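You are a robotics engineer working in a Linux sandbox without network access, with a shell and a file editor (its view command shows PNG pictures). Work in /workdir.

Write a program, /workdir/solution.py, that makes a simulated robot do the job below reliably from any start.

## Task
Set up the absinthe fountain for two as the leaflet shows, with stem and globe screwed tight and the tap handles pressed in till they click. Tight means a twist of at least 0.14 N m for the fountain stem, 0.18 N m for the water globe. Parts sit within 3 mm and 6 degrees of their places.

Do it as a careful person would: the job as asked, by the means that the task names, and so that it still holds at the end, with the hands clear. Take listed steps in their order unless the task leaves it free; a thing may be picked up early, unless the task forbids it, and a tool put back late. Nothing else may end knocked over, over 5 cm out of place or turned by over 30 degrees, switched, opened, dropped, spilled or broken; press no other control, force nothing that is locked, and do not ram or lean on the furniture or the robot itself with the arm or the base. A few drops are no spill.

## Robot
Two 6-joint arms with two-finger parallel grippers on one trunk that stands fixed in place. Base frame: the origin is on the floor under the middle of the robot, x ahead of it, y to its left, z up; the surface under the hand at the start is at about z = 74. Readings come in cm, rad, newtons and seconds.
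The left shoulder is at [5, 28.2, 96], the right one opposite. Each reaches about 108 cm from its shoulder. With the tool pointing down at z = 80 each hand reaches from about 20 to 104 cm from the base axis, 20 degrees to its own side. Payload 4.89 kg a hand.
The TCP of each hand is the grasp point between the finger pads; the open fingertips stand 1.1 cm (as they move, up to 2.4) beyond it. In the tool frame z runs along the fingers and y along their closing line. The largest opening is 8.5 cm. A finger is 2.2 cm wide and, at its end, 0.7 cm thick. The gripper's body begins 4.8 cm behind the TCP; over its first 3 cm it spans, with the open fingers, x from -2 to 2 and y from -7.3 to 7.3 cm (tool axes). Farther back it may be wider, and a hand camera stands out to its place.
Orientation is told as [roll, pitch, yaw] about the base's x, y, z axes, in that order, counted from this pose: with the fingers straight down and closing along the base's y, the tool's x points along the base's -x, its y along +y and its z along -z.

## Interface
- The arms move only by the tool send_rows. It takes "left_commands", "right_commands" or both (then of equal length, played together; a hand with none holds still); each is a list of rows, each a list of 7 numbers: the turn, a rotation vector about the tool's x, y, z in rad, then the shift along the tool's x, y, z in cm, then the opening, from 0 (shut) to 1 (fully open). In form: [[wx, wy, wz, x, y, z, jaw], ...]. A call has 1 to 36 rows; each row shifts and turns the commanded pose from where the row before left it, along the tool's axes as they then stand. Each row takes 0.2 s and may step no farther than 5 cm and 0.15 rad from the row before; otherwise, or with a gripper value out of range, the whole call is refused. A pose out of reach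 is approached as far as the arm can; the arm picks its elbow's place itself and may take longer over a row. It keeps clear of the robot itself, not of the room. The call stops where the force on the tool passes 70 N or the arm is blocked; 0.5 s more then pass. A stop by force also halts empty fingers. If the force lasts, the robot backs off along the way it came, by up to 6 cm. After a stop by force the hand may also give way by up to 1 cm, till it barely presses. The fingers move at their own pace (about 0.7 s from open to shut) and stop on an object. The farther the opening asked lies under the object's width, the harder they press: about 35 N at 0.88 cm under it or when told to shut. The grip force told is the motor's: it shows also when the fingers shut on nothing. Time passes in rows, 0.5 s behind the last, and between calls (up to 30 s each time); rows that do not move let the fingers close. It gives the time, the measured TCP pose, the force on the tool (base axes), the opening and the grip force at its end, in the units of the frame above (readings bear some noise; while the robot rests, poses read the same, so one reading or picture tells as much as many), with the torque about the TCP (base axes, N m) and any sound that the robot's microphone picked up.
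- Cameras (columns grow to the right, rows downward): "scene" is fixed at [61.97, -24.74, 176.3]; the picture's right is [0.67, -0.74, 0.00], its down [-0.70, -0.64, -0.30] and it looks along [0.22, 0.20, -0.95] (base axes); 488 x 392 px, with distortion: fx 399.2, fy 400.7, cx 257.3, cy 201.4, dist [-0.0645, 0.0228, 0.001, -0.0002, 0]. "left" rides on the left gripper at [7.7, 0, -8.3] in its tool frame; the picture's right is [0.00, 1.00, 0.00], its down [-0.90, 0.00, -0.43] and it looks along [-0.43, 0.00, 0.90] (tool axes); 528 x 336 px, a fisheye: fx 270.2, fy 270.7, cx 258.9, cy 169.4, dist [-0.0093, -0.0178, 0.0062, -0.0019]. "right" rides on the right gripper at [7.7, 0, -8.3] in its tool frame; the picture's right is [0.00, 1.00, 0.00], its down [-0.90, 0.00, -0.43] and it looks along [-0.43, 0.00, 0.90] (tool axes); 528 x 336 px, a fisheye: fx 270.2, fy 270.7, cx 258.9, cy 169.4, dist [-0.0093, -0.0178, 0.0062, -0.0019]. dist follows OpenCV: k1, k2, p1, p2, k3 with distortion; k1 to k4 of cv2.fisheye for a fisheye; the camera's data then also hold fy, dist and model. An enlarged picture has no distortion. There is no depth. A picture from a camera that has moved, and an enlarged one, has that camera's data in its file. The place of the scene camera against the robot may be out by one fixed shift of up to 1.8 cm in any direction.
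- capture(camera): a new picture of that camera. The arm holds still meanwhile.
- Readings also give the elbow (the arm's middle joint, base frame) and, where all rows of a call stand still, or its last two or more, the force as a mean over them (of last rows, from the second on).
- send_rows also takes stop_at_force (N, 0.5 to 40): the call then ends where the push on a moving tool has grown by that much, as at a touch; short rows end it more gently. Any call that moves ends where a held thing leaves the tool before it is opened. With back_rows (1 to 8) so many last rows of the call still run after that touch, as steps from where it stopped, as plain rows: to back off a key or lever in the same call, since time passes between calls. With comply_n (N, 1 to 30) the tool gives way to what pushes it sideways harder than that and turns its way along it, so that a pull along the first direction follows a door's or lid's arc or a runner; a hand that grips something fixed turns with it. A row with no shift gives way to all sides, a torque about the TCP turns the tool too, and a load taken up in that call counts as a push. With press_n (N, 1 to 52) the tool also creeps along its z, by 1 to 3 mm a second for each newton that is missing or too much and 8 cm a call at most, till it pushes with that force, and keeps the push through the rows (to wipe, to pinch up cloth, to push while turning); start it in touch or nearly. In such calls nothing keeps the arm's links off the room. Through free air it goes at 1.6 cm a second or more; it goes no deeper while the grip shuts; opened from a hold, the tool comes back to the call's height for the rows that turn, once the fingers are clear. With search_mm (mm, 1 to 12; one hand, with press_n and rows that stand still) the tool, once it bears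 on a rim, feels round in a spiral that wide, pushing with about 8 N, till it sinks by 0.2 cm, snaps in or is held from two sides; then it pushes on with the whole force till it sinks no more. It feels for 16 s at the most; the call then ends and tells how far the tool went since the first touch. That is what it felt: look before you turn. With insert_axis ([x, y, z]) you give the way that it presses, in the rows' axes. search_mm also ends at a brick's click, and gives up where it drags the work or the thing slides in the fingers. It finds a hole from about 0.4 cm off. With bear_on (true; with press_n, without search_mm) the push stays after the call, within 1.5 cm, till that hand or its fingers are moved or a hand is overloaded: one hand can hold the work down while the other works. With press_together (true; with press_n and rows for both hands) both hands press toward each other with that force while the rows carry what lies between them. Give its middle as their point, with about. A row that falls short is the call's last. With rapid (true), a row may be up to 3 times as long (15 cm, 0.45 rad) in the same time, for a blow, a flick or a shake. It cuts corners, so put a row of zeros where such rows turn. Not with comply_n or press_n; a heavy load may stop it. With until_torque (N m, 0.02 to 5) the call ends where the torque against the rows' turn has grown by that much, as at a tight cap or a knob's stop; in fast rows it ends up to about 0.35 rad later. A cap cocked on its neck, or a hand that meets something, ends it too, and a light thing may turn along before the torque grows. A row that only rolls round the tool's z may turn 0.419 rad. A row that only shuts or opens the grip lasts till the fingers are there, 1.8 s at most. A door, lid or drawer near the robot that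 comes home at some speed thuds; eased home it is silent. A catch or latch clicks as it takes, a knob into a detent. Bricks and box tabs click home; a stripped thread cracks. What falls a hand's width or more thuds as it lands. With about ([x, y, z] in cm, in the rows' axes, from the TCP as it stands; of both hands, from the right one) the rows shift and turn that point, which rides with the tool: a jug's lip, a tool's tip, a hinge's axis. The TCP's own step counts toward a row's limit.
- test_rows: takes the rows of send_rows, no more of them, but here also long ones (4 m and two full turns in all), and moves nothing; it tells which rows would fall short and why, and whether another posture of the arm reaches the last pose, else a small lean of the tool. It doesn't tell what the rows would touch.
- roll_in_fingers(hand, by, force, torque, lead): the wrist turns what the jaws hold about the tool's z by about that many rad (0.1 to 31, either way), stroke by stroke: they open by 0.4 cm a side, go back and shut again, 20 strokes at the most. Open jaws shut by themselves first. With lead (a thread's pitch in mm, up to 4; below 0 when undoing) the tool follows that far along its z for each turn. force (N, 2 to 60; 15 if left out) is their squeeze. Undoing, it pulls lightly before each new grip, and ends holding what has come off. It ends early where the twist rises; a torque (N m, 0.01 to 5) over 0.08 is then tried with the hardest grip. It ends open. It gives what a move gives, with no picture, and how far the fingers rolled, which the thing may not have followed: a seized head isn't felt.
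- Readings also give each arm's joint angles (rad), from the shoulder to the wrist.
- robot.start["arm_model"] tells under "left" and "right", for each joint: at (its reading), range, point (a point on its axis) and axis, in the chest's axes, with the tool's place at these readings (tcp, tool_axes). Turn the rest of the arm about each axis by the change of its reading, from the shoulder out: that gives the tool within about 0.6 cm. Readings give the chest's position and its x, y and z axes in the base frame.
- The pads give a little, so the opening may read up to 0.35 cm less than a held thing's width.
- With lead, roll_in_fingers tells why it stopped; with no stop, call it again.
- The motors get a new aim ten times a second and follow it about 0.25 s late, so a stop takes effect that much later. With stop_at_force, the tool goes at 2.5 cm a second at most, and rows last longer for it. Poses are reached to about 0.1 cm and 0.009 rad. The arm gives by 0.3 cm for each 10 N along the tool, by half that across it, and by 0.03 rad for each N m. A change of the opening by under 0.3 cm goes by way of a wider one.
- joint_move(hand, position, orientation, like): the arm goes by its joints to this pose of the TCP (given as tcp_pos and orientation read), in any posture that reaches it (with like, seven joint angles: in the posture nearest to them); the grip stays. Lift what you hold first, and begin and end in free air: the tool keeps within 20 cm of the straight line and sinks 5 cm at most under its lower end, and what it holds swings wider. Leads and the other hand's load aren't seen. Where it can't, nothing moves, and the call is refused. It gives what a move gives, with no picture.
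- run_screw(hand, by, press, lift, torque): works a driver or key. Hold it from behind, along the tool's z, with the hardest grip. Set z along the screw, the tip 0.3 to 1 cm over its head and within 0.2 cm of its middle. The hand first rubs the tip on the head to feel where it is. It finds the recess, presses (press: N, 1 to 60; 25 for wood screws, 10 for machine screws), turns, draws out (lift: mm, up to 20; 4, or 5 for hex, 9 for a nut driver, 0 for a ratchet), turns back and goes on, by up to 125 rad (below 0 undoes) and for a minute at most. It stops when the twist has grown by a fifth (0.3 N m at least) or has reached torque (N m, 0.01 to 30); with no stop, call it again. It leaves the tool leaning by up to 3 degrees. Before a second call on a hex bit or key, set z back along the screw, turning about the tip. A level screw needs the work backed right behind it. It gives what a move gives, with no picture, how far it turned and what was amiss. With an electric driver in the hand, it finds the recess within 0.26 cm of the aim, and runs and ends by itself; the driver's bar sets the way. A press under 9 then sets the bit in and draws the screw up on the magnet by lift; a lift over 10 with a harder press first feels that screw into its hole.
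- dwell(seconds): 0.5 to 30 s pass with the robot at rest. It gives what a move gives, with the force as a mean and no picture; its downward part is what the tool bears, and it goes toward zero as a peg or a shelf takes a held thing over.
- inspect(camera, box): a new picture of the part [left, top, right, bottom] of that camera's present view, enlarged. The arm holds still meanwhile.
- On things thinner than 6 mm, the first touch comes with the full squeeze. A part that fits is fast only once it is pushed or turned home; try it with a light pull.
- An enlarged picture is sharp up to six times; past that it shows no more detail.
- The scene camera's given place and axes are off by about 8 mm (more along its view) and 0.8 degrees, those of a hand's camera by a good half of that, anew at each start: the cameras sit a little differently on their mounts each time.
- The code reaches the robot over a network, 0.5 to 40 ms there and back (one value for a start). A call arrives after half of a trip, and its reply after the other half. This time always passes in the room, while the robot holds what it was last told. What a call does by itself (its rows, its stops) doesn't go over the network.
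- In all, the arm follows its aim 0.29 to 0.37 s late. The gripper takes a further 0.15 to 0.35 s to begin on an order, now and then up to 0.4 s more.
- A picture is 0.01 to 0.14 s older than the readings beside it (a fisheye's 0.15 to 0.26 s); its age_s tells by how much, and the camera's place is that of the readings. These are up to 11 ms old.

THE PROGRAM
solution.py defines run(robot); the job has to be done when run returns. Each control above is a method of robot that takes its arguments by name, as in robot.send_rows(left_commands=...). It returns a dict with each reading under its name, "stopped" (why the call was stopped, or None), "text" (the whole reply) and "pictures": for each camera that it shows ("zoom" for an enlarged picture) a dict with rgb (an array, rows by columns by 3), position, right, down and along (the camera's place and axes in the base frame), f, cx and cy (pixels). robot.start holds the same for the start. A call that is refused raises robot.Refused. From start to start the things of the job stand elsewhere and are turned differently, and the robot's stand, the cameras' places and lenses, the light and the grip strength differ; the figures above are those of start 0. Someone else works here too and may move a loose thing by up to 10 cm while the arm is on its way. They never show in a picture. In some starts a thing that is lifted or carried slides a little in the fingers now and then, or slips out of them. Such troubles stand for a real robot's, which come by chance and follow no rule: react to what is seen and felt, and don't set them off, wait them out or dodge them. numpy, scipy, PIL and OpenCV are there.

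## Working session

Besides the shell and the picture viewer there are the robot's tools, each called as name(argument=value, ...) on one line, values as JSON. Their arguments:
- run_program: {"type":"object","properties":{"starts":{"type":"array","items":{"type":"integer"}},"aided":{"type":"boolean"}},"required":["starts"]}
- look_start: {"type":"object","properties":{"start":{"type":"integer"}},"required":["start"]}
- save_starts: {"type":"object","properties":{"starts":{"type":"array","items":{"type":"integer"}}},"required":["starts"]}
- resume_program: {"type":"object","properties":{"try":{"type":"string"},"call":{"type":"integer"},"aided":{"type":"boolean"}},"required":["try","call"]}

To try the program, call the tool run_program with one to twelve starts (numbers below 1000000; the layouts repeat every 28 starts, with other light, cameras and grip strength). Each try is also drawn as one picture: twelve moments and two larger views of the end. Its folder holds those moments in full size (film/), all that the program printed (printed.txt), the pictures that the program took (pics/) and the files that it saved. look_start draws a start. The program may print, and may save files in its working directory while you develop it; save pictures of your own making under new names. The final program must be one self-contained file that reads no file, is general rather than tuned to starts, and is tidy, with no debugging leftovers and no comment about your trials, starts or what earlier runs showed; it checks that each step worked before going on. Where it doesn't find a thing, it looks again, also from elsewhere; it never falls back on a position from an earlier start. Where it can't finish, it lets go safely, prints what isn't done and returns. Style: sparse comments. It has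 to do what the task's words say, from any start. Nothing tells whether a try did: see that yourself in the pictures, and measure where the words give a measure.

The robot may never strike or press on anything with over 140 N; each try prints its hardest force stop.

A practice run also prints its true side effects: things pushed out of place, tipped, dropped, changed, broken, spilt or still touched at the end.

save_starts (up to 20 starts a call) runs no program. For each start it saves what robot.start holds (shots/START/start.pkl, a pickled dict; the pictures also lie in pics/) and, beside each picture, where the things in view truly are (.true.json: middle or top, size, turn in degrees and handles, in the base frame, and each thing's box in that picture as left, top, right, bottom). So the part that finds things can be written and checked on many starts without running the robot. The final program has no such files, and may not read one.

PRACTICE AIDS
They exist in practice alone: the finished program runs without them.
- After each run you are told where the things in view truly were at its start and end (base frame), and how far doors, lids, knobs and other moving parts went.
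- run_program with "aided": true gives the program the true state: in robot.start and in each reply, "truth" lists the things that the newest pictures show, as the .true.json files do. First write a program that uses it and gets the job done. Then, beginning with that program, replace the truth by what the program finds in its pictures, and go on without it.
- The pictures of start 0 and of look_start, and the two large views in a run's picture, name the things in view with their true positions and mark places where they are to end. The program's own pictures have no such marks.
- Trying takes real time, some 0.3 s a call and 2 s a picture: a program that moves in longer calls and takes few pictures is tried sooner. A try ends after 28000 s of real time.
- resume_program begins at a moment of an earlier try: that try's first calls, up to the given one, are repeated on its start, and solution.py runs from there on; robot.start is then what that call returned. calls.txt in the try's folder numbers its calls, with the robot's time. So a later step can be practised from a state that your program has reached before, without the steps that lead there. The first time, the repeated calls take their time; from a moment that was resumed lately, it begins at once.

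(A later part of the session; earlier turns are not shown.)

```bash
cd /workdir && cat src/g_vision.py src/h_survey.py
```

```text
# ---------------------------------------------------------------- finding things and measuring their poses

def find_table(views):
    origin, side = vec(-30, -120), 240
    grid = np.dstack([*(np.indices((side, side)) + origin[:, None, None]), np.full((side, side), TABLE_Z)])
    blue, seen = np.zeros((2, side, side))
    for view in views:
        at, shows = view.pixels(view.project(grid))
        shows &= (grid - view.T[:3, 3]) @ view.T[:3, 2] > 5
        seen += shows
        blue += shows & view.layer(table_blue).ravel()[at]
    votes = np.where(blue > 0.3 * seen, 1, -0.3 * (seen > 0)).astype(np.float32)
    best = -np.inf, None
    for yaw in np.radians(np.arange(-130, 50)):
        R, c = rot_z(yaw)[:2, :2], vec(side, side) / 2
        M = np.c_[R[::-1, ::-1], c - R[::-1, ::-1] @ c]
        upright = cv2.warpAffine(votes, M, (side, side), flags=cv2.INTER_LINEAR | cv2.WARP_INVERSE_MAP)
        score = cv2.GaussianBlur(cv2.blur(upright, tuple(int(n) + 1 for n in TABLE_SIZE[::-1])), (0, 0), 1)
        if score.max() > best[0]:
            p = R @ (np.unravel_index(score.argmax(), score.shape) - c) + c + origin
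            best = score.max(), pose((*p, TABLE_Z), rot_z(yaw))
    return best[1] if best[0] > 0.35 else None


def resting(shape, tilt=(0, 0, 0), z=TABLE_Z):
    """The shape tilted and set down at height z, with its middle over the origin."""
    R = rot(tilt)
    return pose((*-(R @ shape.middle)[:2], z - (shape.skin @ R[2]).min()), R)


def sketch(shape, key):
    if key not in shape.sketches:
        azimuth, rise = key % 24 * math.pi / 12, (key // 24 - 5.5) * math.pi / 12
        P, D = shape.edges(shape.middle + 45 * (math.cos(rise) * heading(azimuth) + math.sin(rise) * UP))
        P, D = (P, D) if len(P) else (shape.middle[None], UP[None])
        pick = np.linspace(0, len(P) - 1, 56).astype(int)
        shape.sketches[key] = np.stack([P[pick], P[pick] + 0.1 * D[pick]]).reshape(-1, 3).astype(np.float32)
    return shape.sketches[key]


def edge_score(views, shape, R, p, slop):
    """How well the pictures' edges agree with the shape at each of many poses."""
    total, count = np.zeros(len(p)), np.full(len(p), 30.0)
    for view in views:
        eye = np.einsum("nji,nj->ni", R, view.T[:3, 3] - p) - shape.middle
        rise = np.clip(np.arcsin(unit(eye)[:, 2]) * 12 / math.pi + 6, 0, 11).astype(int)
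        keys, which = np.unique(np.round(np.arctan2(eye[:, 1], eye[:, 0]) * 12 / math.pi).astype(int) % 24 + 24 * rise,
                                return_inverse=True)
        sketches = np.array([sketch(shape, k) for k in keys])
        maps = view.layer(edge_maps, int(np.clip(round(slop * view.scale(p.mean(0))), 1, 12)))
        for k in range(0, len(p), 1500):
            part, C = slice(k, k + 1500), view.T[:3, :3]
            Q = sketches[which[part]] @ (R[part].transpose(0, 2, 1) @ C) + ((p[part] - view.T[:3, 3]) @ C)[:, None]
            uv, ahead = np.split(view.lens(Q), 2, 1)
            at, shows = view.pixels(uv)
            across = np.round(np.arctan2((uv - ahead)[..., 0], (ahead - uv)[..., 1]) * 8 / math.pi).astype(int) % 8
            total[part] += (maps[at, across] * shows).sum(1)
            count[part] += shows.sum(1)
    return total / count / 70


def covered(views, P, slop):
    """Whether hardly any picture shows bare table through the points."""
    through, seen = np.zeros((2, len(P)), int)
    for view in views:
        at, shows = view.pixels(view.project(P))
        through += shows & view.layer(bare_table, 1 + int(slop * view.scale(P.mean(0))))[at]
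        seen += shows
    return through <= 0.15 * seen


def well_seen(world, views, P):
    """Whether some picture shows the points steeply enough and with the table behind them."""
    seen = np.zeros(len(P), bool)
    for view in views:
        eye = view.T[:3, 3]
        behind = eye + (P - eye) * (eye[2] - TABLE_Z) / np.maximum(eye[2] - P[:, 2:], 0.1)
        seen |= view.pixels(view.project(P))[1] & (world.from_rim(behind) > 1.5) & (unit(eye - P)[:, 2] > 0.55)
    return seen


def candidates(world, views, kind, rest, cells, step, count, yaws=None):
    """The likeliest poses of a shape that rests over one of the cells, with their scores."""
    shape = SHAPES[kind]
    skin = apply(rest, shape.skin)
    upright = abs(rest[2, 2]) > 0.999
    reach = np.hypot(skin[:, 0], skin[:, 1]).max()
    if yaws is None:
        span = 2 * math.pi / (max(shape.turns, 1) if upright else 1)
        yaws = [0.0] if upright and not shape.turns else np.arange(0, span, min(1.2 * step / reach, 0.4))
    outer = skin[spread(skin, 12)]
    probes, slop = (apply(rest, shape.core), 0.8 + step / 2) if shape.core else (outer, 0.4 * step)
    anchors = cells + UP * min(apply(rest, shape.middle)[2], skin[:, 2].min() + 2.5)
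    cells = cells[covered(views, anchors, 1.5 if shape.core else step) & well_seen(world, views, anchors)]
    turns = np.array([rot_z(a) for a in yaws])
    cell, turn = (a.ravel() for a in np.indices((len(cells), len(yaws))))
    misses = np.zeros(len(cell))
    for k, point in enumerate(probes):
        if len(cell):
            misses = misses + ~covered(views, cells[cell] + (turns @ point)[turn], slop)
            keep = misses <= 0.15 * k + 0.5
            cell, turn, misses = cell[keep], turn[keep], misses[keep]
    for point in [*outer, apply(rest, shape.middle)]:
        if len(cell):
            P = cells[cell] + (turns @ point)[turn]
            keep = world.distance(P, np.full(len(P), 0.1), floor=False) > -0.1 - step / 2
            keep &= world.from_rim(P) > (-0.4 if world.one("base") else -3)
            cell, turn = cell[keep], turn[keep]
    if not len(cell):
        return []
    p, R = cells[cell], turns[turn]
    origin, R = p + R @ rest[:3, 3], R @ rest[:3, :3]
    score = edge_score(views, shape, R, origin, 0.6 * step)
    found = []
    while len(found) < count and score.max() > 0.1:
        k = score.argmax()
        found.append((score[k], pose(origin[k], R[k])))
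        alike = np.einsum("nij,ij->n", R, R[k]) > (1 if shape.turns < 2 and len(yaws) > 1 else -9)
        score[(np.linalg.norm(p - p[k], axis=1) < 0.4 * reach + 2 * step) & alike] = 0
    return found


def spread(P, count):
    """The numbers of some points that lie far apart."""
    chosen, far = [], np.linalg.norm(P - P.mean(0), axis=1)
    for _ in range(count):
        chosen.append(far.argmax())
        gap = np.linalg.norm(P - P[chosen[-1]], axis=1)
        far = np.minimum(far, gap) if len(chosen) > 1 else gap
    return chosen


def table_cells(world, step, centre=None, reach=0.0):
    """A grid over the part of the table that is not behind the leaflet."""
    P = apply(world.table, np.mgrid[-35:35:step, -53:53:step, 0:1].reshape(3, -1).T) * [1, 1, 0]
    keep = world.from_rim(P) > 0.5
    if centre is not None:
        keep &= np.linalg.norm(P[:, :2] - centre[:2], axis=1) < reach
    for leaflet in world.all("leaflet"):
        Q = apply(inv(leaflet.T), P)
        keep &= (Q[:, 1] < -0.5) | (np.abs(Q[:, 0]) > 22 + 0.15 * Q[:, 1])
    return P[keep]


def outline(world, view, thing):
    """The thing's edge points that this picture shows, in the thing's frame."""
    eye = view.T[:3, 3]
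    step = max(0.5 * thing.shape.step, 3 / view.scale(thing.middle()))
    P, D = thing.shape.edges(apply(inv(thing.T), eye), step)
    W = apply(thing.T, P)
    shows = view.pixels(view.project(W), np.linalg.norm(W - eye, axis=1))[1] & ((W - eye) @ view.T[:3, 2] > 1)
    P, D, W = P[shows], D[shows], W[shows]
    way = unit(eye - thing.middle())
    for blocker in world.things:
        ahead = (blocker.middle() - thing.middle()) @ way
        aside = norm(blocker.middle() - thing.middle() - max(ahead, 0) * way)
        if blocker is not thing and aside < blocker.shape.radius + thing.shape.radius and len(W):
            ways = np.arange(max(0.25, ahead - blocker.shape.radius - thing.shape.radius),
                             ahead + blocker.shape.radius + thing.shape.radius, 0.25 + 0.03 * blocker.shape.radius)
            probes = (W[:, None] + unit(eye - W)[:, None] * ways[:, None]).reshape(-1, 3)
            shows = (blocker.distance(probes, 0.05).reshape(len(W), -1) > 0).all(1)
            P, D, W = P[shows], D[shows], W[shows]
    return P, D


def match_edges(view, P, D, width):
    """For edge points: the way to the picture's edge in cm, how sure that is, and its gradient by the point."""
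    Q = (P - view.T[:3, 3]) @ view.T[:3, :3]
    uv = view.lens(Q)
    J = np.stack([view.lens(Q + 0.01 * e) - uv for e in np.eye(3)], -1) / 0.01
    t = np.einsum("nij,nj->ni", J, D @ view.T[:3, :3])
    scale = view.scale(P.mean(0))
    facing = np.linalg.norm(t, axis=1) > 0.15 * scale
    t = unit(t + 1e-9)
    n = t[:, ::-1] * [1, -1]
    sigma = max(width * scale, 1.0)
    blur = 0.8 * 2 ** int(np.clip(math.log2(sigma / 2.2), 0, 3))
    half = math.ceil(2.5 * sigma / blur) + 2
    offsets, sides = np.arange(-half, half + 1) * blur, vec(-2, 0, 2) * blur
    at = uv[:, None, None] + t[:, None, None] * sides[:, None, None] + n[:, None, None] * offsets[:, None]
    at = at.reshape(len(P), -1, 2).astype(np.float32)
    L = cv2.remap(view.layer(smooth, blur), at, None, cv2.INTER_LINEAR, borderMode=cv2.BORDER_REPLICATE)
    L = L.reshape(len(P), 3, -1, 3) / LEVELS
    across = np.linalg.norm((L[:, :, 2:] - L[:, :, :-2]).mean(1), axis=-1) / 3.46
    lengthwise = np.linalg.norm(L[:, 2, 1:-1] - L[:, 0, 1:-1], axis=-1) / 6.93
    a, b, c = across[:, :-2], across[:, 1:-1], across[:, 2:]
    d = offsets[2:-2] + blur * 0.5 * (a - c) / np.minimum(a - 2 * b + c, -1e-6)
    clear = np.maximum(b - 1.5 * lengthwise[:, 1:-1] - 0.006, 0) * ((b >= a) & (b >= c))
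    clear = clear / (clear + 0.025)
    k = np.arange(len(P)), (clear * np.exp(-0.5 * np.minimum((d / sigma) ** 2, 50))).argmax(1)
    sure = clear[k] * facing * view.pixels(uv, np.linalg.norm(Q, axis=1))[1]
    return np.where(sure > 0, d[k], 0) / scale, sure, np.einsum("ni,nij->nj", n, J) / scale, Q, sigma / scale


def narrowing(widest, finest=0.035):
    return [*np.geomspace(widest, finest, 2 + int(2.2 * math.log(widest / finest))), finest]


def edge_terms(view, thing, edges, width):
    """Weighted misses of a thing's edges, with their gradients by the camera's and the thing's small moves."""
    P = apply(thing.T, edges[0])
    miss, sure, g, Q, width = match_edges(view, P, edges[1] @ thing.T[:3, :3].T, width)
    noise = math.hypot(0.6 * width, 0.0015 * norm(thing.middle() - view.T[:3, 3]))
    weight = np.sqrt(sure / (1 + (miss / (1.2 * width)) ** 2) * min(1, 30 / len(P)))[:, None] / noise
    support = (sure * np.exp(-0.5 * (miss / (1.5 * width)) ** 2)).sum()
    return weight[:, 0] * miss, -weight * np.c_[g, np.cross(Q, g)], weight * (g @ view.T[:3, :3].T), P, support


def fit(world, views, thing, freedom, widest, frame=None):
    """Moves the thing onto its edges. freedom: how far it may shift and turn along and about the frame's axes.
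    Returns the share of its edges that the pictures bear out."""
    frame = pose(thing.middle()) if frame is None else frame
    start, x, share = thing.T, np.zeros(6), 0.0
    for k, width in enumerate(narrowing(widest)):
        if k in (0, 3):
            seen = [(view, edges) for view in views for edges in [outline(world, view, thing)] if len(edges[0]) > 5]
        A = np.diag(1 / np.square(freedom))
        b, support, count = -A @ x, 0.0, 10
        for view, edges in seen:
            miss, _, g, P, borne = edge_terms(view, thing, edges, width)
            J = np.c_[g @ frame[:3, :3], np.cross(P - frame[:3, 3], g) @ frame[:3, :3]]
            A, b, support, count = A + J.T @ J, b + J.T @ miss, support + borne, count + len(P)
        x, share = x + np.linalg.solve(A, b), support / count
        thing.T = frame @ pose(x[:3], rot(x[3:])) @ inv(frame) @ start
    return share


def measure(world, views, thing, freedom, frame=None, widest=0.3, swings=()):
    """Like fit, but where the match is poor it also starts from poses round the expected one.
    swings: turns about the frame's y to start from as well."""
    frame = pose(thing.middle()) if frame is None else frame
    strides = np.where(freedom > [0.25] * 3 + [0.1] * 3, [2 * widest] * 3 + [0.2] * 3, 0)
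    if thing.shape.turns == 0 and tilt_of(inv(frame) @ thing.T) < 0.2:
        strides[5] = 0
    axes = np.diag(strides)[strides > 0]
    diagonals = [a + sign * b for a, b in itertools.combinations(axes[:2], 2) for sign in (1, -1)]
    swings = np.outer(swings, np.eye(6)[4])
    start, best = thing.T, (0.0, 0.0, thing.T)
    for x in [np.zeros(6), *[sign * x for x in [*axes, *diagonals, *swings] for sign in (1, -1)]]:
        thing.T = frame @ pose(x[:3], rot(x[3:])) @ inv(frame) @ start
        share = fit(world, views, thing, freedom, widest, frame)
        if share > FAINT and share - 0.07 * x.any() > best[0]:
            best = share - 0.07 * x.any(), share, thing.T
        if share > PLAIN:
            break
    thing.T = best[2]
    return best[1]


FAINT, CLEAR, PLAIN = 0.23, 0.31, 0.5
FLAT = vec(3, 3, 0.02, 0.002, 0.002, 0.5)


def calibrate(world, views, things, widest):
    """Fits the hand cameras' mounts, the scene camera's pose and the things' places to each other."""
    cameras = sorted({view.camera for view in views})
    spans = [vec(1.5, 1.5, 1.5, 0.02, 0.02, 0.02) if c == "scene" else vec(0.6, 0.6, 0.8, 0.012, 0.012, 0.012)
             for c in cameras]
    freedom = np.concatenate(spans + [FLAT] * len(things))
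    x, starts = np.zeros(len(freedom)), [thing.T for thing in things]
    for k, view in enumerate(next(v for v in views if v.camera == c) for c in cameras):
        D = inv(view.told) @ view.T if view.tool is None else inv(MOUNT) @ world.arms[view.camera].mount
        x[6 * k:6 * k + 6] = *D[:3, 3], *rotvec(D[:3, :3])
    for k, width in enumerate(np.repeat(narrowing(widest), 2)):
        if k in (0, 6):
            seen = [(view, j, edges) for view in views for j, thing in enumerate(things)
                    for edges in [outline(world, view, thing)] if len(edges[0]) > 5]
        A = np.diag(1 / freedom ** 2)
        b = -A @ x
        for view, j, edges in seen:
            miss, by_camera, g, P, _ = edge_terms(view, things[j], edges, width)
            J = np.c_[by_camera, g, np.cross(P - things[j].T[:3, 3], g)]
            columns = np.r_[6 * cameras.index(view.camera) + np.arange(6), 6 * (len(cameras) + j) + np.arange(6)]
            A[np.ix_(columns, columns)] += J.T @ J
            b[columns] += J.T @ miss
        x = x + np.linalg.solve(A, b)
        moves = [pose(part[:3], rot(part[3:])) for part in x.reshape(-1, 6)]
        for view in views:
            D = moves[cameras.index(view.camera)]
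            if view.tool is None:
                view.T = view.told @ D
            else:
                world.arms[view.camera].mount = MOUNT @ D
                view.T = view.tool @ MOUNT @ D
        for thing, T, D in zip(things, starts, moves[len(cameras):]):
            thing.T = pose(T[:3, 3] + D[:3, 3], D[:3, :3] @ T[:3, :3])


# ---------------------------------------------------------------- looking round

RAISED = TABLE_Z + 1.2
STANDS, ON_STAND = (0, 0, TABLE_Z), (0, 0, RAISED)
# The grid step for a search; the tilts about x and y and heights at which a thing is laid out; those it may fall into.
RESTS = {
    "board": (1, [STANDS], []),
    "drying block": (0.7, [STANDS], []),
    "basket": (0.5, [STANDS], [(82, 0, TABLE_Z)]),
    "lid": (0.5, [STANDS], [(127, 0, TABLE_Z)]),
    "stem": (0.5, [ON_STAND, STANDS], [(90, 0, TABLE_Z)]),
    "glass": (0.5, [STANDS], [(88, 0, TABLE_Z)]),
    "spoon": (0.6, [ON_STAND], [STANDS]),
    "spoon rest": (0.7, [STANDS], []),
    "bar": (0.5, [STANDS], [(90, 0, TABLE_Z)]),
    "globe": (1, [STANDS, ON_STAND, (54, 0, TABLE_Z), (71, 0, TABLE_Z)], []),
    "sugar": (0.4, [STANDS], []),
    "handle": (0.4, [STANDS], [(106, 0, TABLE_Z), (0, 68, TABLE_Z)]),
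}
PAIRS = ("glass", "spoon", "sugar", "handle")
FURNITURE = ("board", "drying block", "spoon rest")
LYING = vec(3, 3, 0.1, 0.03, 0.03, 0.5)


def home(hand):
    return pose((41, 23.5 * side_of(hand), 124), tool_axes(-0.42 * side_of(hand), 0.45))


def go_home(rig, hands=HANDS):
    away = [hand for hand in hands if norm(rig.arms[hand].T[:3, 3] - home(hand)[:3, 3]) > 1]
    away.sort(key=lambda hand: rig.arms[hand].T[0, 3])
    for hand in [hand for hand in away if not rig.reach(hand, home(hand), rig.world)]:
        rig.travel(hand, home(hand))
    for arm in (rig.arms[hand] for hand in hands):
        if arm.opening < FULL_OPENING:
            rig.jaws(arm.hand, FULL_OPENING)


def vantage(rig, world, hand, target, ranges, dip, eyes=(), skip=()):
    """Takes a hand to where its camera looks down at a point by about dip, and from another side than the eyes."""
    poses, q = world.viewpoints(hand, target, ranges, skip, range(-8, 90, 12))
    sight = target - (poses @ MOUNT)[:, :3, 3]
    far = np.linalg.norm(sight, axis=1)
    cost = far / 30 + 2 * np.abs(sight[:, 2] / far + math.sin(dip)) + 0.3 * np.abs(q - rig.arms[hand].joints()).max(1)
    if len(eyes) and len(poses):
        cost -= 2.5 * np.linalg.norm(np.cross(unit(sight)[:, None], unit(target - eyes)), axis=-1).min(1)
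    return any(rig.reach(hand, poses[k], world.but(arms_apart=1.5)) for k in np.argsort(cost)[:12:3])


def freedom_of(thing):
    return LYING if thing.lies() else FLAT


def on_floors(world, cells):
    """The cells, each raised to the plate or board that it lies over."""
    for floor in world.all("base") + world.all("board"):
        plate = floor.shape.solids[0]
        over = polygon_distance(apply(inv(floor.T), cells), plate.corners) < 0
        cells = cells + np.outer(over, plate.z1 * UP)
    return cells


def find(world, views, kind, step, rests, count, centre=None, reach=0.0, yaws=None):
    """Likely things of a kind with how well they match, the best first."""
    shape, cells, rough = SHAPES[kind], table_cells(world, step, centre, reach), []
    views = [view.without([t for t in world.things if t.kind not in ("base", "board")]) for view in views]
    for x, y, z in rests:
        spots = on_floors(world, cells) if centre is not None and z == TABLE_Z else cells
        rough += candidates(world, views, kind, resting(shape, (rad(x), rad(y), 0), z), spots, step, count, yaws)
    found = []
    for score, T in sorted(rough, key=lambda c: -c[0])[:count + len(rests) - 1]:
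        thing = Thing(kind, T)
        found.append((0.65 * fit(world, views, thing, freedom_of(thing), 0.6 * step) + 0.35 * score, thing))
    return sorted(found, key=lambda f: -f[0])


def sweep(rig, x, y):
    """Both hands go to mirrored places high over the table and take a picture."""
    rig.follow({hand: between(arm.aim, pose((x, y * side_of(hand), 111), TOOL_DOWN), 3.5, 0.1)
                for hand, arm in rig.arms.items()}, still=3)
    return [rig.capture(hand) for hand in HANDS]


def lay_out(rig, views):
    """Finds the table, the leaflet and the base."""
    world = rig.world
    world.things, world.table = [], find_table(views + [rig.capture("scene")])
    if world.table is None:
        return False
    yaws = yaw_of(world.table) + np.radians(np.arange(-125, -54, 5))
    for kind, step, turns in (("leaflet", 2, yaws), ("base", 1.2, None)):
        world.things += [thing for score, thing in find(world, views, kind, step, [STANDS], 2, yaws=turns)[:1]
                         if score > FAINT]
    return len(world.things) == 2


def calibrate_on_base(rig, views):
    """Both cameras look at the base from several sides. Returns their wide pictures."""
    world, base = rig.world.but(floor=TABLE_Z + 20), rig.world.one("base")
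    calibrate(world, views, [base], 0.8)
    wide, close = [], []
    for hand in HANDS:
        poses, q = world.viewpoints(hand, base.middle(), (30, 35, 40), [base], rolls=(-50, 0, 50))
        order = np.argsort(np.abs(q - rig.arms[hand].joints()).max(1))
        order = order[np.abs(q[order, 5]) < 2]
        poses, q = poses[order], q[order]
        if not len(poses):
            raise Trouble(f"the {hand} hand cannot get near the base")
        for n, k in enumerate(sorted(spread(poses[:, :3, :3].reshape(-1, 9), 4), key=lambda k: q[k, 5])):
            if rig.reach(hand, poses[k], world):
                close.append(rig.zoom(hand, base.skin()))
                if n in (0, 3):
                    wide.append(rig.capture(hand))
        if not rig.reach(hand, home(hand), world):
            raise Trouble(f"there is no free way for the {hand} arm")
    for view in views:
        view.layers.clear()
    calibrate(world, views + wide + close, [base], 0.6)
    return wide


def list_parts(world, views):
    table = Thing("table", world.table)
    if fit(world, views, table, FLAT, 2.0) > FAINT:
        world.table = table.T
    for kind, (step, rests, _) in RESTS.items():
        wanted, doubtful = 2 if kind in PAIRS else 1, []
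        for score, thing in find(world, views, kind, step, rests, wanted + 2):
            alone = all(twin.distance(thing.skin(), 0.3).min() > 0.25 for twin in world.all(kind))
            if alone and score < CLEAR:
                doubtful.append(thing.middle())
            elif alone and len(world.all(kind)) < wanted:
                world.things.append(thing)
        if kind not in FURNITURE:
            world.missing += [(kind, hint) for hint in [*doubtful, None, None][:wanted - len(world.all(kind))]]


def survey(rig):
    world = rig.world
    rig.follow({hand: between(arm.aim, pose((*arm.T[:2, 3], 111), TOOL_DOWN), 3, 0.1)
                for hand, arm in rig.arms.items()}, still=0)
    views = sweep(rig, 64, 15) + sweep(rig, 84, 24) + sweep(rig, 44, 22)
    if not lay_out(rig, views):
        views += sweep(rig, 54, 30) + sweep(rig, 74, 14) + sweep(rig, 44, 26)
        if not lay_out(rig, views):
            raise Trouble("the table with the base and the leaflet was not found")
    list_parts(world, views + calibrate_on_base(rig, views))


def search(rig, kind, last):
    """Looks for a thing round where it was last seen, then all over the table."""
    step, rests, fallen = RESTS[kind]
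    world = rig.world.but(floor=TABLE_Z + SHAPES[kind].box[1, 2] + 1.5)
    areas = list(apply(world.table, [(x, y, 0) for x in (-17, 17) for y in (0, 32, -32)]))
    if last is not None:
        areas = [vec(*last[:2], TABLE_Z), *sorted(areas, key=lambda area: norm(area - last))]
    for centre in areas:
        views, hands = [], sorted(HANDS, key=lambda hand: norm(arm_foot(hand) - centre))
        for hand in hands:
            for _ in range(2):
                if vantage(rig, world, hand, centre, (34, 42, 54), 1.2, np.array([view.T[:3, 3] for view in views])):
                    views.append(rig.capture(hand))
            rig.reach(hand, home(hand), world)
        for _, thing in find(world, views, kind, step, rests + fallen, 2, centre, 24)[:3] if views else ():
            if confirm(rig, world, hands, thing):
                rig.world.things.append(thing)
                return
    raise Trouble(f"the {kind} was not found")


def confirm(rig, world, hands, thing):
    for hand in hands:
        if vantage(rig, world, hand, thing.middle(), (24, 32, 42), 0.8):
            share = measure(world, [rig.zoom(hand, thing.skin())], thing, freedom_of(thing))
            rig.reach(hand, home(hand), world)
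            return share > CLEAR
    return False


def carry_along(world, before):
    """The parts on the base have moved as it has."""
    base = world.one("base")
    for thing in world.standing():
        if thing.placed:
            thing.T = base.T @ inv(before) @ thing.T


def check_base(rig, wide):
    """Follows the base where the work, or somebody else, has shifted it."""
    world, base = rig.world, rig.world.one("base")
    views, before = [rig.zoom(hand, base.skin()) for hand in HANDS], base.T
    level = base.T = pose((*before[:2, 3], TABLE_Z), rot_z(yaw_of(before)))
    share = measure(world, views, base, FLAT, widest=0.5)
    if share < 1.5 * FAINT:
        others = world.but(things=[t for t in world.things if t is not base and not t.placed])
        for _, found in find(others, wide, "base", 1.2, [STANDS], 2, base.middle(), 14):
            better = fit(others, views, found, FLAT, 0.5)
            if better > share:
                share, base.T = better, found.T
    if np.abs(base.skin() - apply(level, base.shape.skin)).max() < 0.2:
        base.T = level
    carry_along(world, before)


def is_gone(thing, views):
    """Whether the bare table shows through the place where the thing is taken to be."""
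    core = thing.shape.core
    probes = apply(thing.T, core) if core else thing.skin()[spread(thing.skin(), 12)]
    return covered(views, probes, 0.8 if core else 0.3).mean() < 0.35
```

```bash
cd /workdir && cat src/i_plan.py
```

```text
# ---------------------------------------------------------------- choosing grips

class Hold:
    """Where the pads take a thing: the contact's place and width, and how far past it the pads end.
    down: the pitch along which that is measured; flush: the pads are first lowered onto the table."""

    def __init__(self, z, width, reach, x=0.0, azimuths=(0,), pitches=(0, 12, *range(22, 87, 8)), squeeze=1.0,
                 play=1.0, liked=35, merit=0.0, down=0, flush=False):
        self.point, self.width, self.flush = vec(x, 0, z), width, flush
        self.shut, self.open = max(width - squeeze, 0), min(width + 2 * play, FULL_OPENING)
        tip = fingertip(width)
        pad = np.mgrid[-1.1:1.1:23j, 0:0:1j, tip - 3.75:tip:76j].reshape(3, -1).T
        self.grips = []
        for azimuth, pitch, roll in itertools.product(azimuths, pitches, (0, math.pi)):
            R = tool_axes(rad(azimuth), rad(pitch), roll)
            depth = pad @ R.T @ tool_axes(rad(azimuth), rad(down))[:, 2]
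            contact = pad[np.abs(depth.max() - depth - reach) < 0.05].mean(0)
            self.grips.append((self, pose(self.point - R @ contact, R), merit - 0.02 * abs(pitch - liked)))


HOLDS = {
    "stem": [Hold(13.2, 2.3, 1.6, play=1.3)],
    "bar": [Hold(1.25, 3.6, 1.0, azimuths=range(-36, 37, 18), play=0.8)],
    "handle": [Hold(3.1, 0.6, 0.85, play=0.9, liked=25, merit=0.5), Hold(3.1, 2.54, 0.85, azimuths=(90,), play=0.7)],
    "globe": [Hold(12.6, 5.8, 1.0, pitches=range(14, 105, 8), play=1.35)],
    "basket": [Hold(3.5, 5.8, 0.75, squeeze=0.6, liked=20)],
    "lid": [Hold(3.15, 1.8, 0.95, squeeze=0.7, play=0.8, liked=25)],
    "glass": [Hold(10.2, 5.7, 1.3, squeeze=0.6, play=1.4, liked=50)],
    "spoon": [Hold(0.1, 0.95, 0.8, x=2.4, azimuths=(0, 180), play=0.7, merit=0.3),
              Hold(0.1, 3.4, 0.8, x=-6.3, play=0.6)],
    "sugar": [Hold(0.95, 1.6, 0.7, squeeze=0.4, play=0.7)],
}
# Further holds for a part that lies on its side, or flat on the table.
FALLEN_HOLDS = {
    "stem": [Hold(12.4, 2.3, 0.9, pitches=range(50, 121, 10), down=90, play=1.3)],
    "bar": [Hold(1.1, 3.6, 1.0, azimuths=(-90, 90), pitches=range(50, 111, 10), down=90, play=0.8)],
    "handle": [Hold(3.0, 2.54, 0.35, azimuths=(90,), pitches=range(60, 115, 9), down=106, play=0.7),
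               Hold(3.1, 0.6, 0.85, pitches=range(32, 100, 9), down=68, play=0.9)],
    "globe": [Hold(0.85, 3.2, 0.9, pitches=range(94, 150, 9), down=180, liked=110, merit=-3)],
    "lid": [Hold(3.2, 1.8, 0.3, pitches=(84, 90, 96), down=90, play=0.8)],
    "glass": [Hold(1.4, 1.4, 0.9, pitches=range(74, 107, 8), down=90, merit=-3)],
    "spoon": [Hold(0.25, 0.95, 0.1, x=2.4, azimuths=(0, 180), play=0.7, flush=True),
              Hold(0.25, 3.4, 0.1, x=-5.6, play=0.6, flush=True)],
}
# Heights over a part's place: where it starts to enter, and where it is let go.
ENTRY = {"stem": HUB_STUD, "bar": STEM_STUD, "handle": PIN, "globe": STEM_STUD - BAR_Z, "basket": BASKET_DEPTH,
         "lid": LID_PLUG}
RELEASE = {"basket": 0.45, "spoon": 0.08, "sugar": 0.08}
LIFT, HOVER = 2.5, 1.5
# The twist that counts as tight, and that aimed at: more on the stem, or it would turn on with the globe.
TWIST = {"stem": (0.14, 0.33), "globe": (0.18, 0.255)}
TURN = math.pi / 12


def grips_on(thing):
    fallen = thing.lies() or (thing.kind == "spoon" and thing.T[2, 3] < RAISED - 0.5)
    holds = HOLDS[thing.kind] + (FALLEN_HOLDS.get(thing.kind, []) if fallen else [])
    return [grip for hold in holds for grip in hold.grips]


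def lift_of(thing):
    """A long thing that lies sags between the pads, and is lifted higher."""
    return 7.0 if thing.lies() and thing.kind in TWIST else LIFT


def alike(T, shape):
    """The poses in which the shape looks as it does at T."""
    count = shape.turns or 24
    return np.array([T @ pose(R=rot_z(2 * math.pi * k / count)) for k in range(count)])


def aligned(T, reference, shape):
    """Of the poses that look like T, the one nearest the reference."""
    a = yaw_of(inv(T) @ reference)
    return T @ pose(R=rot_z(a - wrap(a, 2 * math.pi / shape.turns) if shape.turns else a))


def room_along(world, hand, poses, ways, opening, near, skip=()):
    """The slack at five points of straight ways that start at the poses; negative where the arm cannot follow."""
    T = np.repeat(poses[:, None], 5, 1)
    T[..., :3, 3] += np.reshape(ways, (-1, 1, 3)) * vec(0, 0.15, 0.35, 0.6, 1)[:, None]
    q = joints_for(hand, T).reshape(len(poses), 5, 6)
    free = (joint_room(q).min(1) > 0.02 + 0.15 * world.margin) & (np.abs(np.diff(q, axis=1)).max((1, 2)) < 0.5)
    room = np.full((len(poses), 5), -99.0)
    for k in np.array_split(np.flatnonzero(free), 1 + free.sum() // 60) if free.any() else ():
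        room[k] = world.slack(hand, q[k].reshape(-1, 6), opening, skip, near=near).reshape(-1, 5)
    return room


def ways_out(world, hand, tools, opening, near):
    """For tool poses at a thing: the best way to draw the open fingers off it, and the slack on that way."""
    back, each = -tools[:, :3, 2], np.arange(len(tools))
    ways = 7 * unit([back, back + UP, back * [1, 1, 0] + 0.25 * UP])
    rooms = np.array([room_along(world, hand, tools, way, opening, near) for way in ways])
    best = (rooms[..., 1:].min(-1) + vec(0.1, 0, 0)[:, None]).argmax(0)
    return ways[best, each], rooms[best, each].min(-1)


class Stances:
    """For each hand, grip and like pose of a thing: how good the arm's stance is, and its way out."""

    def __init__(self, world, thing, T, rise, grips=None):
        self.grips = grips or grips_on(thing)
        self.merits = np.array([[merit] for _, _, merit in self.grips])
        self.poses, self.rise = alike(T, thing.shape), rise
        self.tools = np.array([self.poses @ G for _, G, _ in self.grips])
        self.score = np.full((2, *self.tools.shape[:2]), -np.inf)
        self.way_out = np.zeros((*self.score.shape, 3))
        actual, thing.T = thing.T, T
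        near, holds = world.touching(thing), dict.fromkeys(hold for hold, _, _ in self.grips)
        for (h, hand), hold in itertools.product(enumerate(HANDS), holds):
            q = joints_for(hand, self.tools).reshape(*self.tools.shape[:2], 6)
            usable = joint_room(q) > 0.04 + 0.2 * world.margin
            g, k = np.nonzero(usable & np.array([[grip[0] is hold] for grip in self.grips]))
            held = room_along(world, hand, self.tools[g, k], rise * UP, hold.width, near, [thing]).min(1)
            g, k, held = (a[held > world.margin] for a in (g, k, held))
            self.way_out[h, g, k], room = ways_out(world, hand, self.tools[g, k], hold.open, near)
            room = np.minimum(held, room)
            ease = np.minimum(room, 2) + 2 * np.minimum(joint_room(q[g, k]), 0.55)
            self.score[h, g, k] = np.where(room > world.margin, ease, -np.inf)
        thing.T = actual

    def any(self):
        return np.isfinite(self.score).any()

    def arcs(self):
        """For a round thing: over how many turns, clockwise from each, the grip stays good."""
        good = np.isfinite(self.score)
        return np.cumprod([np.roll(good, n, -1) for n in range(1, 10)], 0).sum(0) * good

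    def worth(self, twisting):
        worth, arcs = self.score + self.merits, self.arcs()
        return np.where((arcs >= 3) & (self.merits > -2), worth + 0.45 * arcs, -np.inf) if twisting else worth

    def rule_out(self, h, g, k):
        """Drops a stance and those close to it."""
        self.score[h, np.einsum("gkij,ij->gk", self.tools[..., :3, :3], self.tools[g, k, :3, :3]) > 2.8] = -np.inf


class Plan:
    """One grip (the thing's pose in the tool frame) from the thing's pose at the start to a goal."""

    def __init__(self, thing, start, end, h, g, j, k):
        self.thing, self.hand, self.hold, self.grip = thing, HANDS[h], start.grips[g][0], inv(start.grips[g][1])
        self.start, self.goal, self.way_in, self.final = start.poses[j], end.poses[k], start.way_out[h, g, j], False


def best_plan(world, thing, start, end, whim, twisting=False):
    """The best grip that suits both ends and has free ways. whim: how much chance may add to a grip's worth."""
    luck = whim * np.random.default_rng(round(100 * whim)).normal(size=(*start.score.shape[:2], 1))
    for _ in range(8):
        total = end.worth(twisting) + luck + (0 if end is start else start.score.max(-1, keepdims=True))
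        if not np.isfinite(total.max()):
            break
        h, g, k = np.unravel_index(total.argmax(), total.shape)
        j = k if end is start else start.score[h, g].argmax()
        plan = Plan(thing, start, end, h, g, j, k)
        hand, grasp, load = plan.hand, start.tools[g, j], apply(plan.grip, thing.shape.skin)
        lifted, arrival = shifted(grasp, start.rise * UP), shifted(end.tools[g, k], end.rise * UP)
        if world.route(hand, world.arms[hand].T, shifted(grasp, plan.way_in), plan.hold.open) is None:
            start.rule_out(h, g, j)
        elif end is not start and world.route(hand, lifted, arrival, plan.hold.width, load, [thing]) is None:
            end.rule_out(h, g, k)
        else:
            return plan
    return None


def free_spots(world, thing, count):
    """Places on the table with room round them, between the arms and near the thing."""
    cells = table_cells(world, 3) + TABLE_Z * UP
    others = [t for t in world.standing() if t is not thing]
    gap = world.distance(cells + UP, np.full(len(cells), 15.0), others, floor=False)
    gap = np.minimum(gap, world.from_rim(cells)) - np.ptp(thing.shape.box[:, 0]) / 2
    merit = np.minimum(gap, 6) - 0.08 * np.linalg.norm(cells[:, :2] - (62, 0), axis=1)
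    merit = np.where(gap > 1.5, merit - 0.03 * np.linalg.norm(cells - thing.middle(), axis=1), -np.inf)
    for _ in range(count):
        if np.isfinite(merit.max()):
            spot = cells[merit.argmax()]
            merit[np.linalg.norm(cells - spot, axis=1) < 13] = -np.inf
            yield spot


def plan_aside(world, thing, start, onward, whim, later):
    """A grip that stands the thing on a free spot, from which one of the onward grips can take it later."""
    for spot in free_spots(world, thing, 4) if start.any() else ():
        for first in range(0, 24 // len(start.poses), 2):
            T = pose(spot, rot_z(first * TURN))
            if np.isfinite(Stances(later, thing, T, LIFT).score + onward).any():
                plan = best_plan(world, thing, start, Stances(world, thing, T, LIFT), whim)
                if plan is not None:
                    return plan
    return None


def plan_nearer(world, thing, start, whim):
    """A grip that lays a lying thing down as it is, but on a free spot and with its top toward a hand."""
    for spot, lean, hand in itertools.product(free_spots(world, thing, 4), (math.pi, 2.2, -2.2, 1.4, -1.4), HANDS):
        way = spot - arm_foot(hand)
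        turn = math.atan2(way[1], way[0]) + lean - math.atan2(thing.T[1, 2], thing.T[0, 2])
        T = shifted(turned(thing.T, turn * UP, thing.middle()), (spot - thing.middle()) * [1, 1, 0])
        if np.isfinite(start.score[HANDS.index(hand)]).any():
            plan = best_plan(world, thing, start, Stances(world, thing, T, LIFT), whim)
            if plan is not None:
                return plan
    return None


def plan_move(world, thing, goal, whim=0.0):
    """A grip that takes the thing to its goal, or else to a spot from which another grip does."""
    twisting = thing.kind in TWIST
    start = Stances(world, thing, thing.T, lift_of(thing))
    end = Stances(world, thing, shifted(goal, RELEASE.get(thing.kind, 0) * UP), ENTRY.get(thing.kind, 0) + HOVER)
    plan = best_plan(world, thing, start, end, whim, twisting)
    if plan is not None:
        plan.final = True
    elif start.any() and np.isfinite(end.worth(twisting)).any():
        plan = plan_aside(world, thing, start, end.worth(twisting).max(-1, keepdims=True), whim, world)
        if plan is None and thing.lies():
            plan = plan_nearer(world, thing, start, whim)
    return plan


def plan_again(world, thing, whim):
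    """A grip on a part that sits on its place."""
    stances = Stances(world, thing, thing.T, 0.0)
    return best_plan(world, thing, stances, stances, whim, thing.kind in TWIST)


def best_turn(world, arm, goal, rise):
    """Of the poses that look like the goal, the one to which the hand best brings its load as it sits."""
    stances = Stances(world, arm.load, goal, rise, [(arm.plan.hold, inv(arm.grip), 0.0)])
    worth = (stances.score + 0.2 * stances.arcs())[HANDS.index(arm.hand), 0]
    if not np.isfinite(worth).any():
        raise Trouble(f"the {arm.load.kind} cannot be put down as it sits in the fingers")
    return stances.poses[np.argmax(worth - [0.5 * angle_between(T, arm.T) for T in stances.tools[0]])]


def free_arc(world, arm, axis):
    """How far the hand can turn its load clockwise about an upright axis, with the fingers shut or open."""
    poses = np.array([turned(arm.T, -k * TURN * UP, axis) for k in range(10)])
    near, hold = world.touching(arm.load), arm.plan.hold
    free = np.r_[True, np.abs(np.diff(joints_for(arm.hand, poses), axis=0)).max(1) < 0.7]
    for opening in (hold.width, hold.open):
        free &= room_along(world, arm.hand, poses, -0.6 * UP, opening, near, [arm.load]).min(1) > world.margin / 2
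    return TURN * np.cumprod(free[1:]).sum()
```

```bash
cd /workdir && cat src/j_hands.py
```

```text
# ---------------------------------------------------------------- taking, placing and fastening

IN_FINGERS = vec(0.4, 0.06, 0.4, 0.025, 0.12, 0.025)
IN_PLACE = vec(0.3, 0.3, 0.06, 0.004, 0.004, 0.02)
GIVE = 0.02
LEAD = 0.125 / (2 * math.pi)
# How far over its place a part may stop and yet have entered.
ENTERED = {"stem": 0.88, "bar": 0.35, "handle": 1.1, "globe": 0.8, "basket": 1.2, "lid": 0.3}
PECKS = [0 * UP] + [r * heading(a + 2 * r) for r in (0.1, 0.2, 0.3) for a in np.arange(5) * 0.8 * math.pi]


def take(rig, plan):
    world, hand, thing = rig.world, plan.hand, plan.thing
    arm = rig.arms[hand]
    arm.opening, arm.plan = plan.hold.open, plan
    planned = plan.start @ inv(plan.grip)
    rig.travel(hand, shifted(planned, plan.way_in))
    if measure(world, [rig.zoom(hand, thing.skin())], thing, freedom_of(thing)) < FAINT:
        raise Lost(thing, "is no longer where it was seen")
    plan.start = aligned(thing.T, plan.start, thing.shape)
    grasp = plan.start @ inv(plan.grip)
    if norm(grasp[:3, 3] - planned[:3, 3]) > 1:
        raise Trouble(f"the {thing.kind} has been shifted")
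    if rig.line(hand, shifted(grasp, 0.05 * plan.way_in), 0.5, stop_at_force=4):
        rig.line(hand, shifted(grasp, plan.way_in))
        raise Trouble(f"the fingers met something on their way to the {thing.kind}")
    rig.settle(hand, apply(plan.grip, plan.hold.point), apply(plan.start, plan.hold.point), 0.09)
    if plan.hold.flush:
        lower(rig, hand, 0.6, 1.5)
    close_on(rig, plan)


def close_on(rig, plan):
    arm, thing, hold = rig.arms[plan.hand], plan.thing, plan.hold
    rig.jaws(plan.hand, hold.shut)
    if not max(hold.shut + 0.14, hold.width - 0.45) < arm.width < hold.width + 0.35:
        let_go(rig, plan)
        raise Trouble(f"the {thing.kind} was not between the fingers as planned")
    grip = inv(arm.T) @ aligned(thing.T, arm.T @ plan.grip, thing.shape)
    arm.load, arm.grip = thing, shifted(grip, vec(0, -apply(grip, hold.point)[1], 0))
    arm.swing = 0.4 if lift_of(thing) > LIFT else 0.0


def release(rig, plan):
    arm = rig.arms[plan.hand]
    arm.load = None
    if arm.opening != plan.hold.open:
        rig.jaws(plan.hand, plan.hold.open)
        arm.aim = arm.T


def let_go(rig, plan):
    world, hand = rig.world, plan.hand
    arm = rig.arms[hand]
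    release(rig, plan)
    way = ways_out(world, hand, arm.T[None], arm.opening, world.touching(plan.thing))[0][0]
    if rig.shift(hand, way, 0.5, stop_at_force=2.5):
        rig.jaws(hand, min(arm.opening + 1, FULL_OPENING))
        rig.shift(hand, way + 2 * UP, 0.5, stop_at_force=5)


def lift(rig, plan):
    if rig.shift(plan.hand, lift_of(plan.thing) * UP, 0.4, stop_at_force=12):
        raise Trouble(f"the {plan.thing.kind} does not come away")


def watch(rig, hand, target, skip):
    """Takes a hand to where its camera sees a point from the side of the other hand's camera."""
    eye = (rig.arms[other(hand)].T @ MOUNT)[None, :3, 3]
    return any(vantage(rig, rig.world.but(arms_apart=apart), hand, target, (24, 32, 42, 54, 68), 0.35, eye, skip)
               for apart in (7, 3))


def close_ups(rig, thing, support):
    near = [] if support is None else support.skin()
    near = [p for p in near if norm(p - thing.middle()) < thing.shape.radius + 7]
    return [rig.zoom(hand, np.vstack([thing.skin(), *near])) for hand in HANDS]


def measure_support(world, views, support):
    before = support.T
    share = measure(world, views, support, IN_PLACE, widest=0.2)
    if support.kind == "base":
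        carry_along(world, before)
    if share < FAINT:
        raise Lost(support, "is no longer at its place")


def measure_load(rig, hand, support):
    """Finds how the held thing sits in the fingers, and where the thing under it stands."""
    arm = rig.arms[hand]
    thing, views = arm.load, close_ups(rig, arm.load, support)
    frame = arm.T @ pose(arm.pinch())
    step = 0.4 / max(norm(thing.middle() - frame[:3, 3]), 1)
    share = measure(rig.world, views, thing, IN_FINGERS, frame, swings=np.arange(step, 0.25 + arm.swing, step))
    if share > FAINT:
        arm.grip, arm.swing = inv(arm.T) @ thing.T, 0.0
    elif support is not None:
        raise Trouble(f"the {thing.kind} does not show as it should in the fingers")
    if support is not None:
        measure_support(rig.world, views, support)


def carry(rig, hand, goal, height, support=None):
    """Takes the load to a height over a goal and looks at it there; again, if it has pivoted on the way."""
    arm = rig.arms[hand]
    for _ in range(3):
        grip = arm.grip
        rig.travel(hand, shifted(goal @ inv(grip), height * UP))
        watch(rig, other(hand), goal[:3, 3] + height * UP, [support])
        measure_load(rig, hand, support)
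        if angle_between(grip, arm.grip) < 0.14:
            break
        go_home(rig, [other(hand)])
        goal = best_turn(rig.world.but(margin=0.15), arm, goal, height)


def hold_over(rig, hand, goal, height):
    arm = rig.arms[hand]
    thing = arm.load
    T = shifted(aligned(goal, thing.T, thing.shape), height * UP)
    if rig.line(hand, shifted(T @ inv(arm.grip), arm.aim[:3, 3] - arm.T[:3, 3]), 0.5, stop_at_force=5):
        raise Trouble(f"the {thing.kind} met something over its place")
    point = 0 * UP if thing.kind in ENTRY else thing.shape.middle
    rig.settle(hand, apply(arm.grip, point), apply(T, point), 0.05)


def offset(thing, goal):
    return thing.middle() - apply(goal, thing.shape.middle)


def lower(rig, hand, depth, force):
    count, aim = max(1, math.ceil(depth / 0.09)), rig.arms[hand].aim
    way = [shifted(aim, -UP * depth * k / count) for k in range(1, count + 1)]
    return rig.follow({hand: way}, stop_at_force=force)


def give(arm, push=None):
    """The shift that relieves the hand of sideways force and, if asked, leaves it pushing down with that force."""
    excess, z = arm.force * [1, 1, 0] if push is None else arm.force - push * UP, arm.T[:3, 2]
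    return GIVE * (0.6 * excess + (excess @ z) * z)


def bed(rig, hand, goal):
    """Lowers the held part till it bears on something or hangs where it is let go; returns its height over goal."""
    arm = rig.arms[hand]
    thing, left = arm.load, np.inf
    floor = RELEASE.get(thing.kind, -0.3)
    for _ in range(6):
        stopped = lower(rig, hand, offset(thing, goal)[2] - floor, 3)
        before, left = left, offset(thing, goal)[2]
        if not stopped or before - left < 0.08 or left < max(floor, 0) + 0.12:
            break
        rig.follow({hand: [shifted(arm.aim, give(arm) + 0.05 * UP)]})
    return left


def insert(rig, hand, place):
    """Feels round for the stud or the hole."""
    kind, entry = place.kind, ENTRY[place.kind]
    for n, peck in enumerate(PECKS):
        if n % 5 == 1:
            measure_load(rig, hand, place.on.thing)
        hold_over(rig, hand, shifted(place.goal(), peck), entry + 0.35)
        left = bed(rig, hand, place.goal())
        if left < ENTERED[kind]:
            return
        rig.shift(hand, (entry + 0.45 - min(left, entry + 0.2)) * UP, 0.3)
    raise Trouble(f"the {kind} does not go down onto its place")


def lay(rig, hand, place):
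    """Lowers the part, and does so again with an allowance where the hand strays on its way down."""
    thing, allowance = rig.arms[hand].load, 0 * UP
    for n in range(4):
        hold_over(rig, hand, shifted(place.goal(), allowance), 0.35)
        if bed(rig, hand, place.goal()) > 0.35:
            raise Trouble(f"the {thing.kind} does not go down onto its place")
        stray = offset(thing, place.goal()) * [1, 1, 0]
        if norm(stray) < 0.08 + 0.03 * n:
            break
        allowance = allowance - 0.6 * stray


def put(rig, plan, place):
    hand, thing, entry = plan.hand, plan.thing, ENTRY.get(place.kind, 0)
    goal = aligned(place.goal(), plan.goal, thing.shape)
    carry(rig, hand, goal, entry + HOVER + RELEASE.get(thing.kind, 0), place.on.thing)
    hold_over(rig, hand, place.goal(), entry + 0.6)
    measure_load(rig, hand, place.on.thing)
    (insert if entry else lay)(rig, hand, place)


def set_down(rig, plan, goal):
    hand, thing = plan.hand, plan.thing
    if norm(offset(thing, goal)[:2]) > 0.5 or angle_between(aligned(goal, thing.T, thing.shape), thing.T) > 0.1:
        go_home(rig, [other(hand)])
        carry(rig, hand, goal, LIFT)
        hold_over(rig, hand, goal, 1.4)
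    lower(rig, hand, offset(thing, goal)[2] + 0.4, 2.5)
    let_go(rig, plan)


def put_aside(rig, plan):
    """Stands the held thing on a free spot or puts it back; failing both, lowers it where it is."""
    arm, thing = rig.arms[plan.hand], plan.thing
    goals = [pose(spot, rot_z(yaw_of(plan.start))) for spot in free_spots(rig.world, thing, 3)]
    goals.insert(len(goals) if thing.kind in TWIST or tilt_of(plan.start) > 0.3 else 0, plan.start)
    go_home(rig, [other(plan.hand)])
    for goal in goals:
        try:
            return set_down(rig, plan, goal if goal is plan.start else best_turn(rig.world, arm, goal, LIFT))
        except Trouble:
            if arm.load is None:
                raise
    lower(rig, plan.hand, thing.skin()[:, 2].min() - TABLE_Z + 0.5, 2.5)
    let_go(rig, plan)


def tighten(rig, plan, axis, arc, twists):
    """Turns on by small steps, bearing down so that the base stays, and notes the twists that it meets."""
    arm, first = rig.arms[plan.hand], len(twists)
    for _ in range(round(arc / 0.035)):
        rig.follow({plan.hand: [turned(shifted(arm.aim, give(arm, 9)), -0.035 * UP, axis)]}, still=0)
        twists.append(arm.torque[2] + np.cross(arm.T[:3, 3] - axis, arm.force)[2] / 100)
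        if is_tight(plan.thing, twists) or (len(twists) > first + 3 and max(twists[-4:]) < 0.07):
            break


def is_tight(thing, twists):
    least, wanted = TWIST[thing.kind]
    return max(twists) > wanted or sum(twist > 1.25 * least for twist in twists) > 12


def screw(rig, plan, goal, least_arc):
    """Turns the part clockwise, stroke by stroke, following its thread down. Returns whether it got tight:
    with less room than least_arc it is only started on its thread."""
    hand, thing = plan.hand, plan.thing
    arm = rig.arms[hand]
    first, pinch, sink = arm.T, arm.pinch(), max(offset(thing, goal)[2], 0)
    arc, skew, twists = free_arc(rig.world, arm, apply(first, pinch)), 0 * UP, [0.0]
    for _ in range(math.ceil(50 / arc) if arc else 0):
        start, seated = shifted(arm.aim, give(arm)), twists[-1] > 0.12
        axis, drop = apply(start, pinch), min(LEAD * arc, sink) * UP
        if not seated:
            way = [shifted(turned(start, -s * arc * UP, axis), s * (skew - drop)) for s in eased(arc, 0.085, 0.02)]
            seated = rig.follow({hand: way}, until_torque=0.11)
        if seated:
            tighten(rig, plan, apply(arm.T, pinch), arc - yaw_of(first @ inv(arm.T)), twists)
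        else:
            skew = skew + give(arm)
        if is_tight(thing, twists) or arc < least_arc:
            return is_tight(thing, twists)
        release(rig, plan)
        turn = yaw_of(first @ inv(arm.T))
        first, sink = shifted(first, -min(LEAD * turn, sink) * UP), max(sink - LEAD * turn, 0)
        axis = apply(first, pinch)
        rig.follow({hand: [turned(first, (s - 1) * turn * UP, axis) for s in eased(turn, 0.14, 0.05)]})
        rig.settle(hand, pinch, axis, 0.12, 2)
        close_on(rig, plan)
    return False


def press(rig, plan):
    """Pushes the handle down till it clicks; a fresh grip frees one that is held askew."""
    arm = rig.arms[plan.hand]
    for n in range(3):
        if n and not rig.latched:
            close_on(rig, plan)
        for push in (6, 8, 10, 10 + 6 * n, 10 + 6 * n):
            if not rig.latched:
                rig.follow({plan.hand: [shifted(arm.aim, give(arm, push))]}, still=3)
        release(rig, plan)
```

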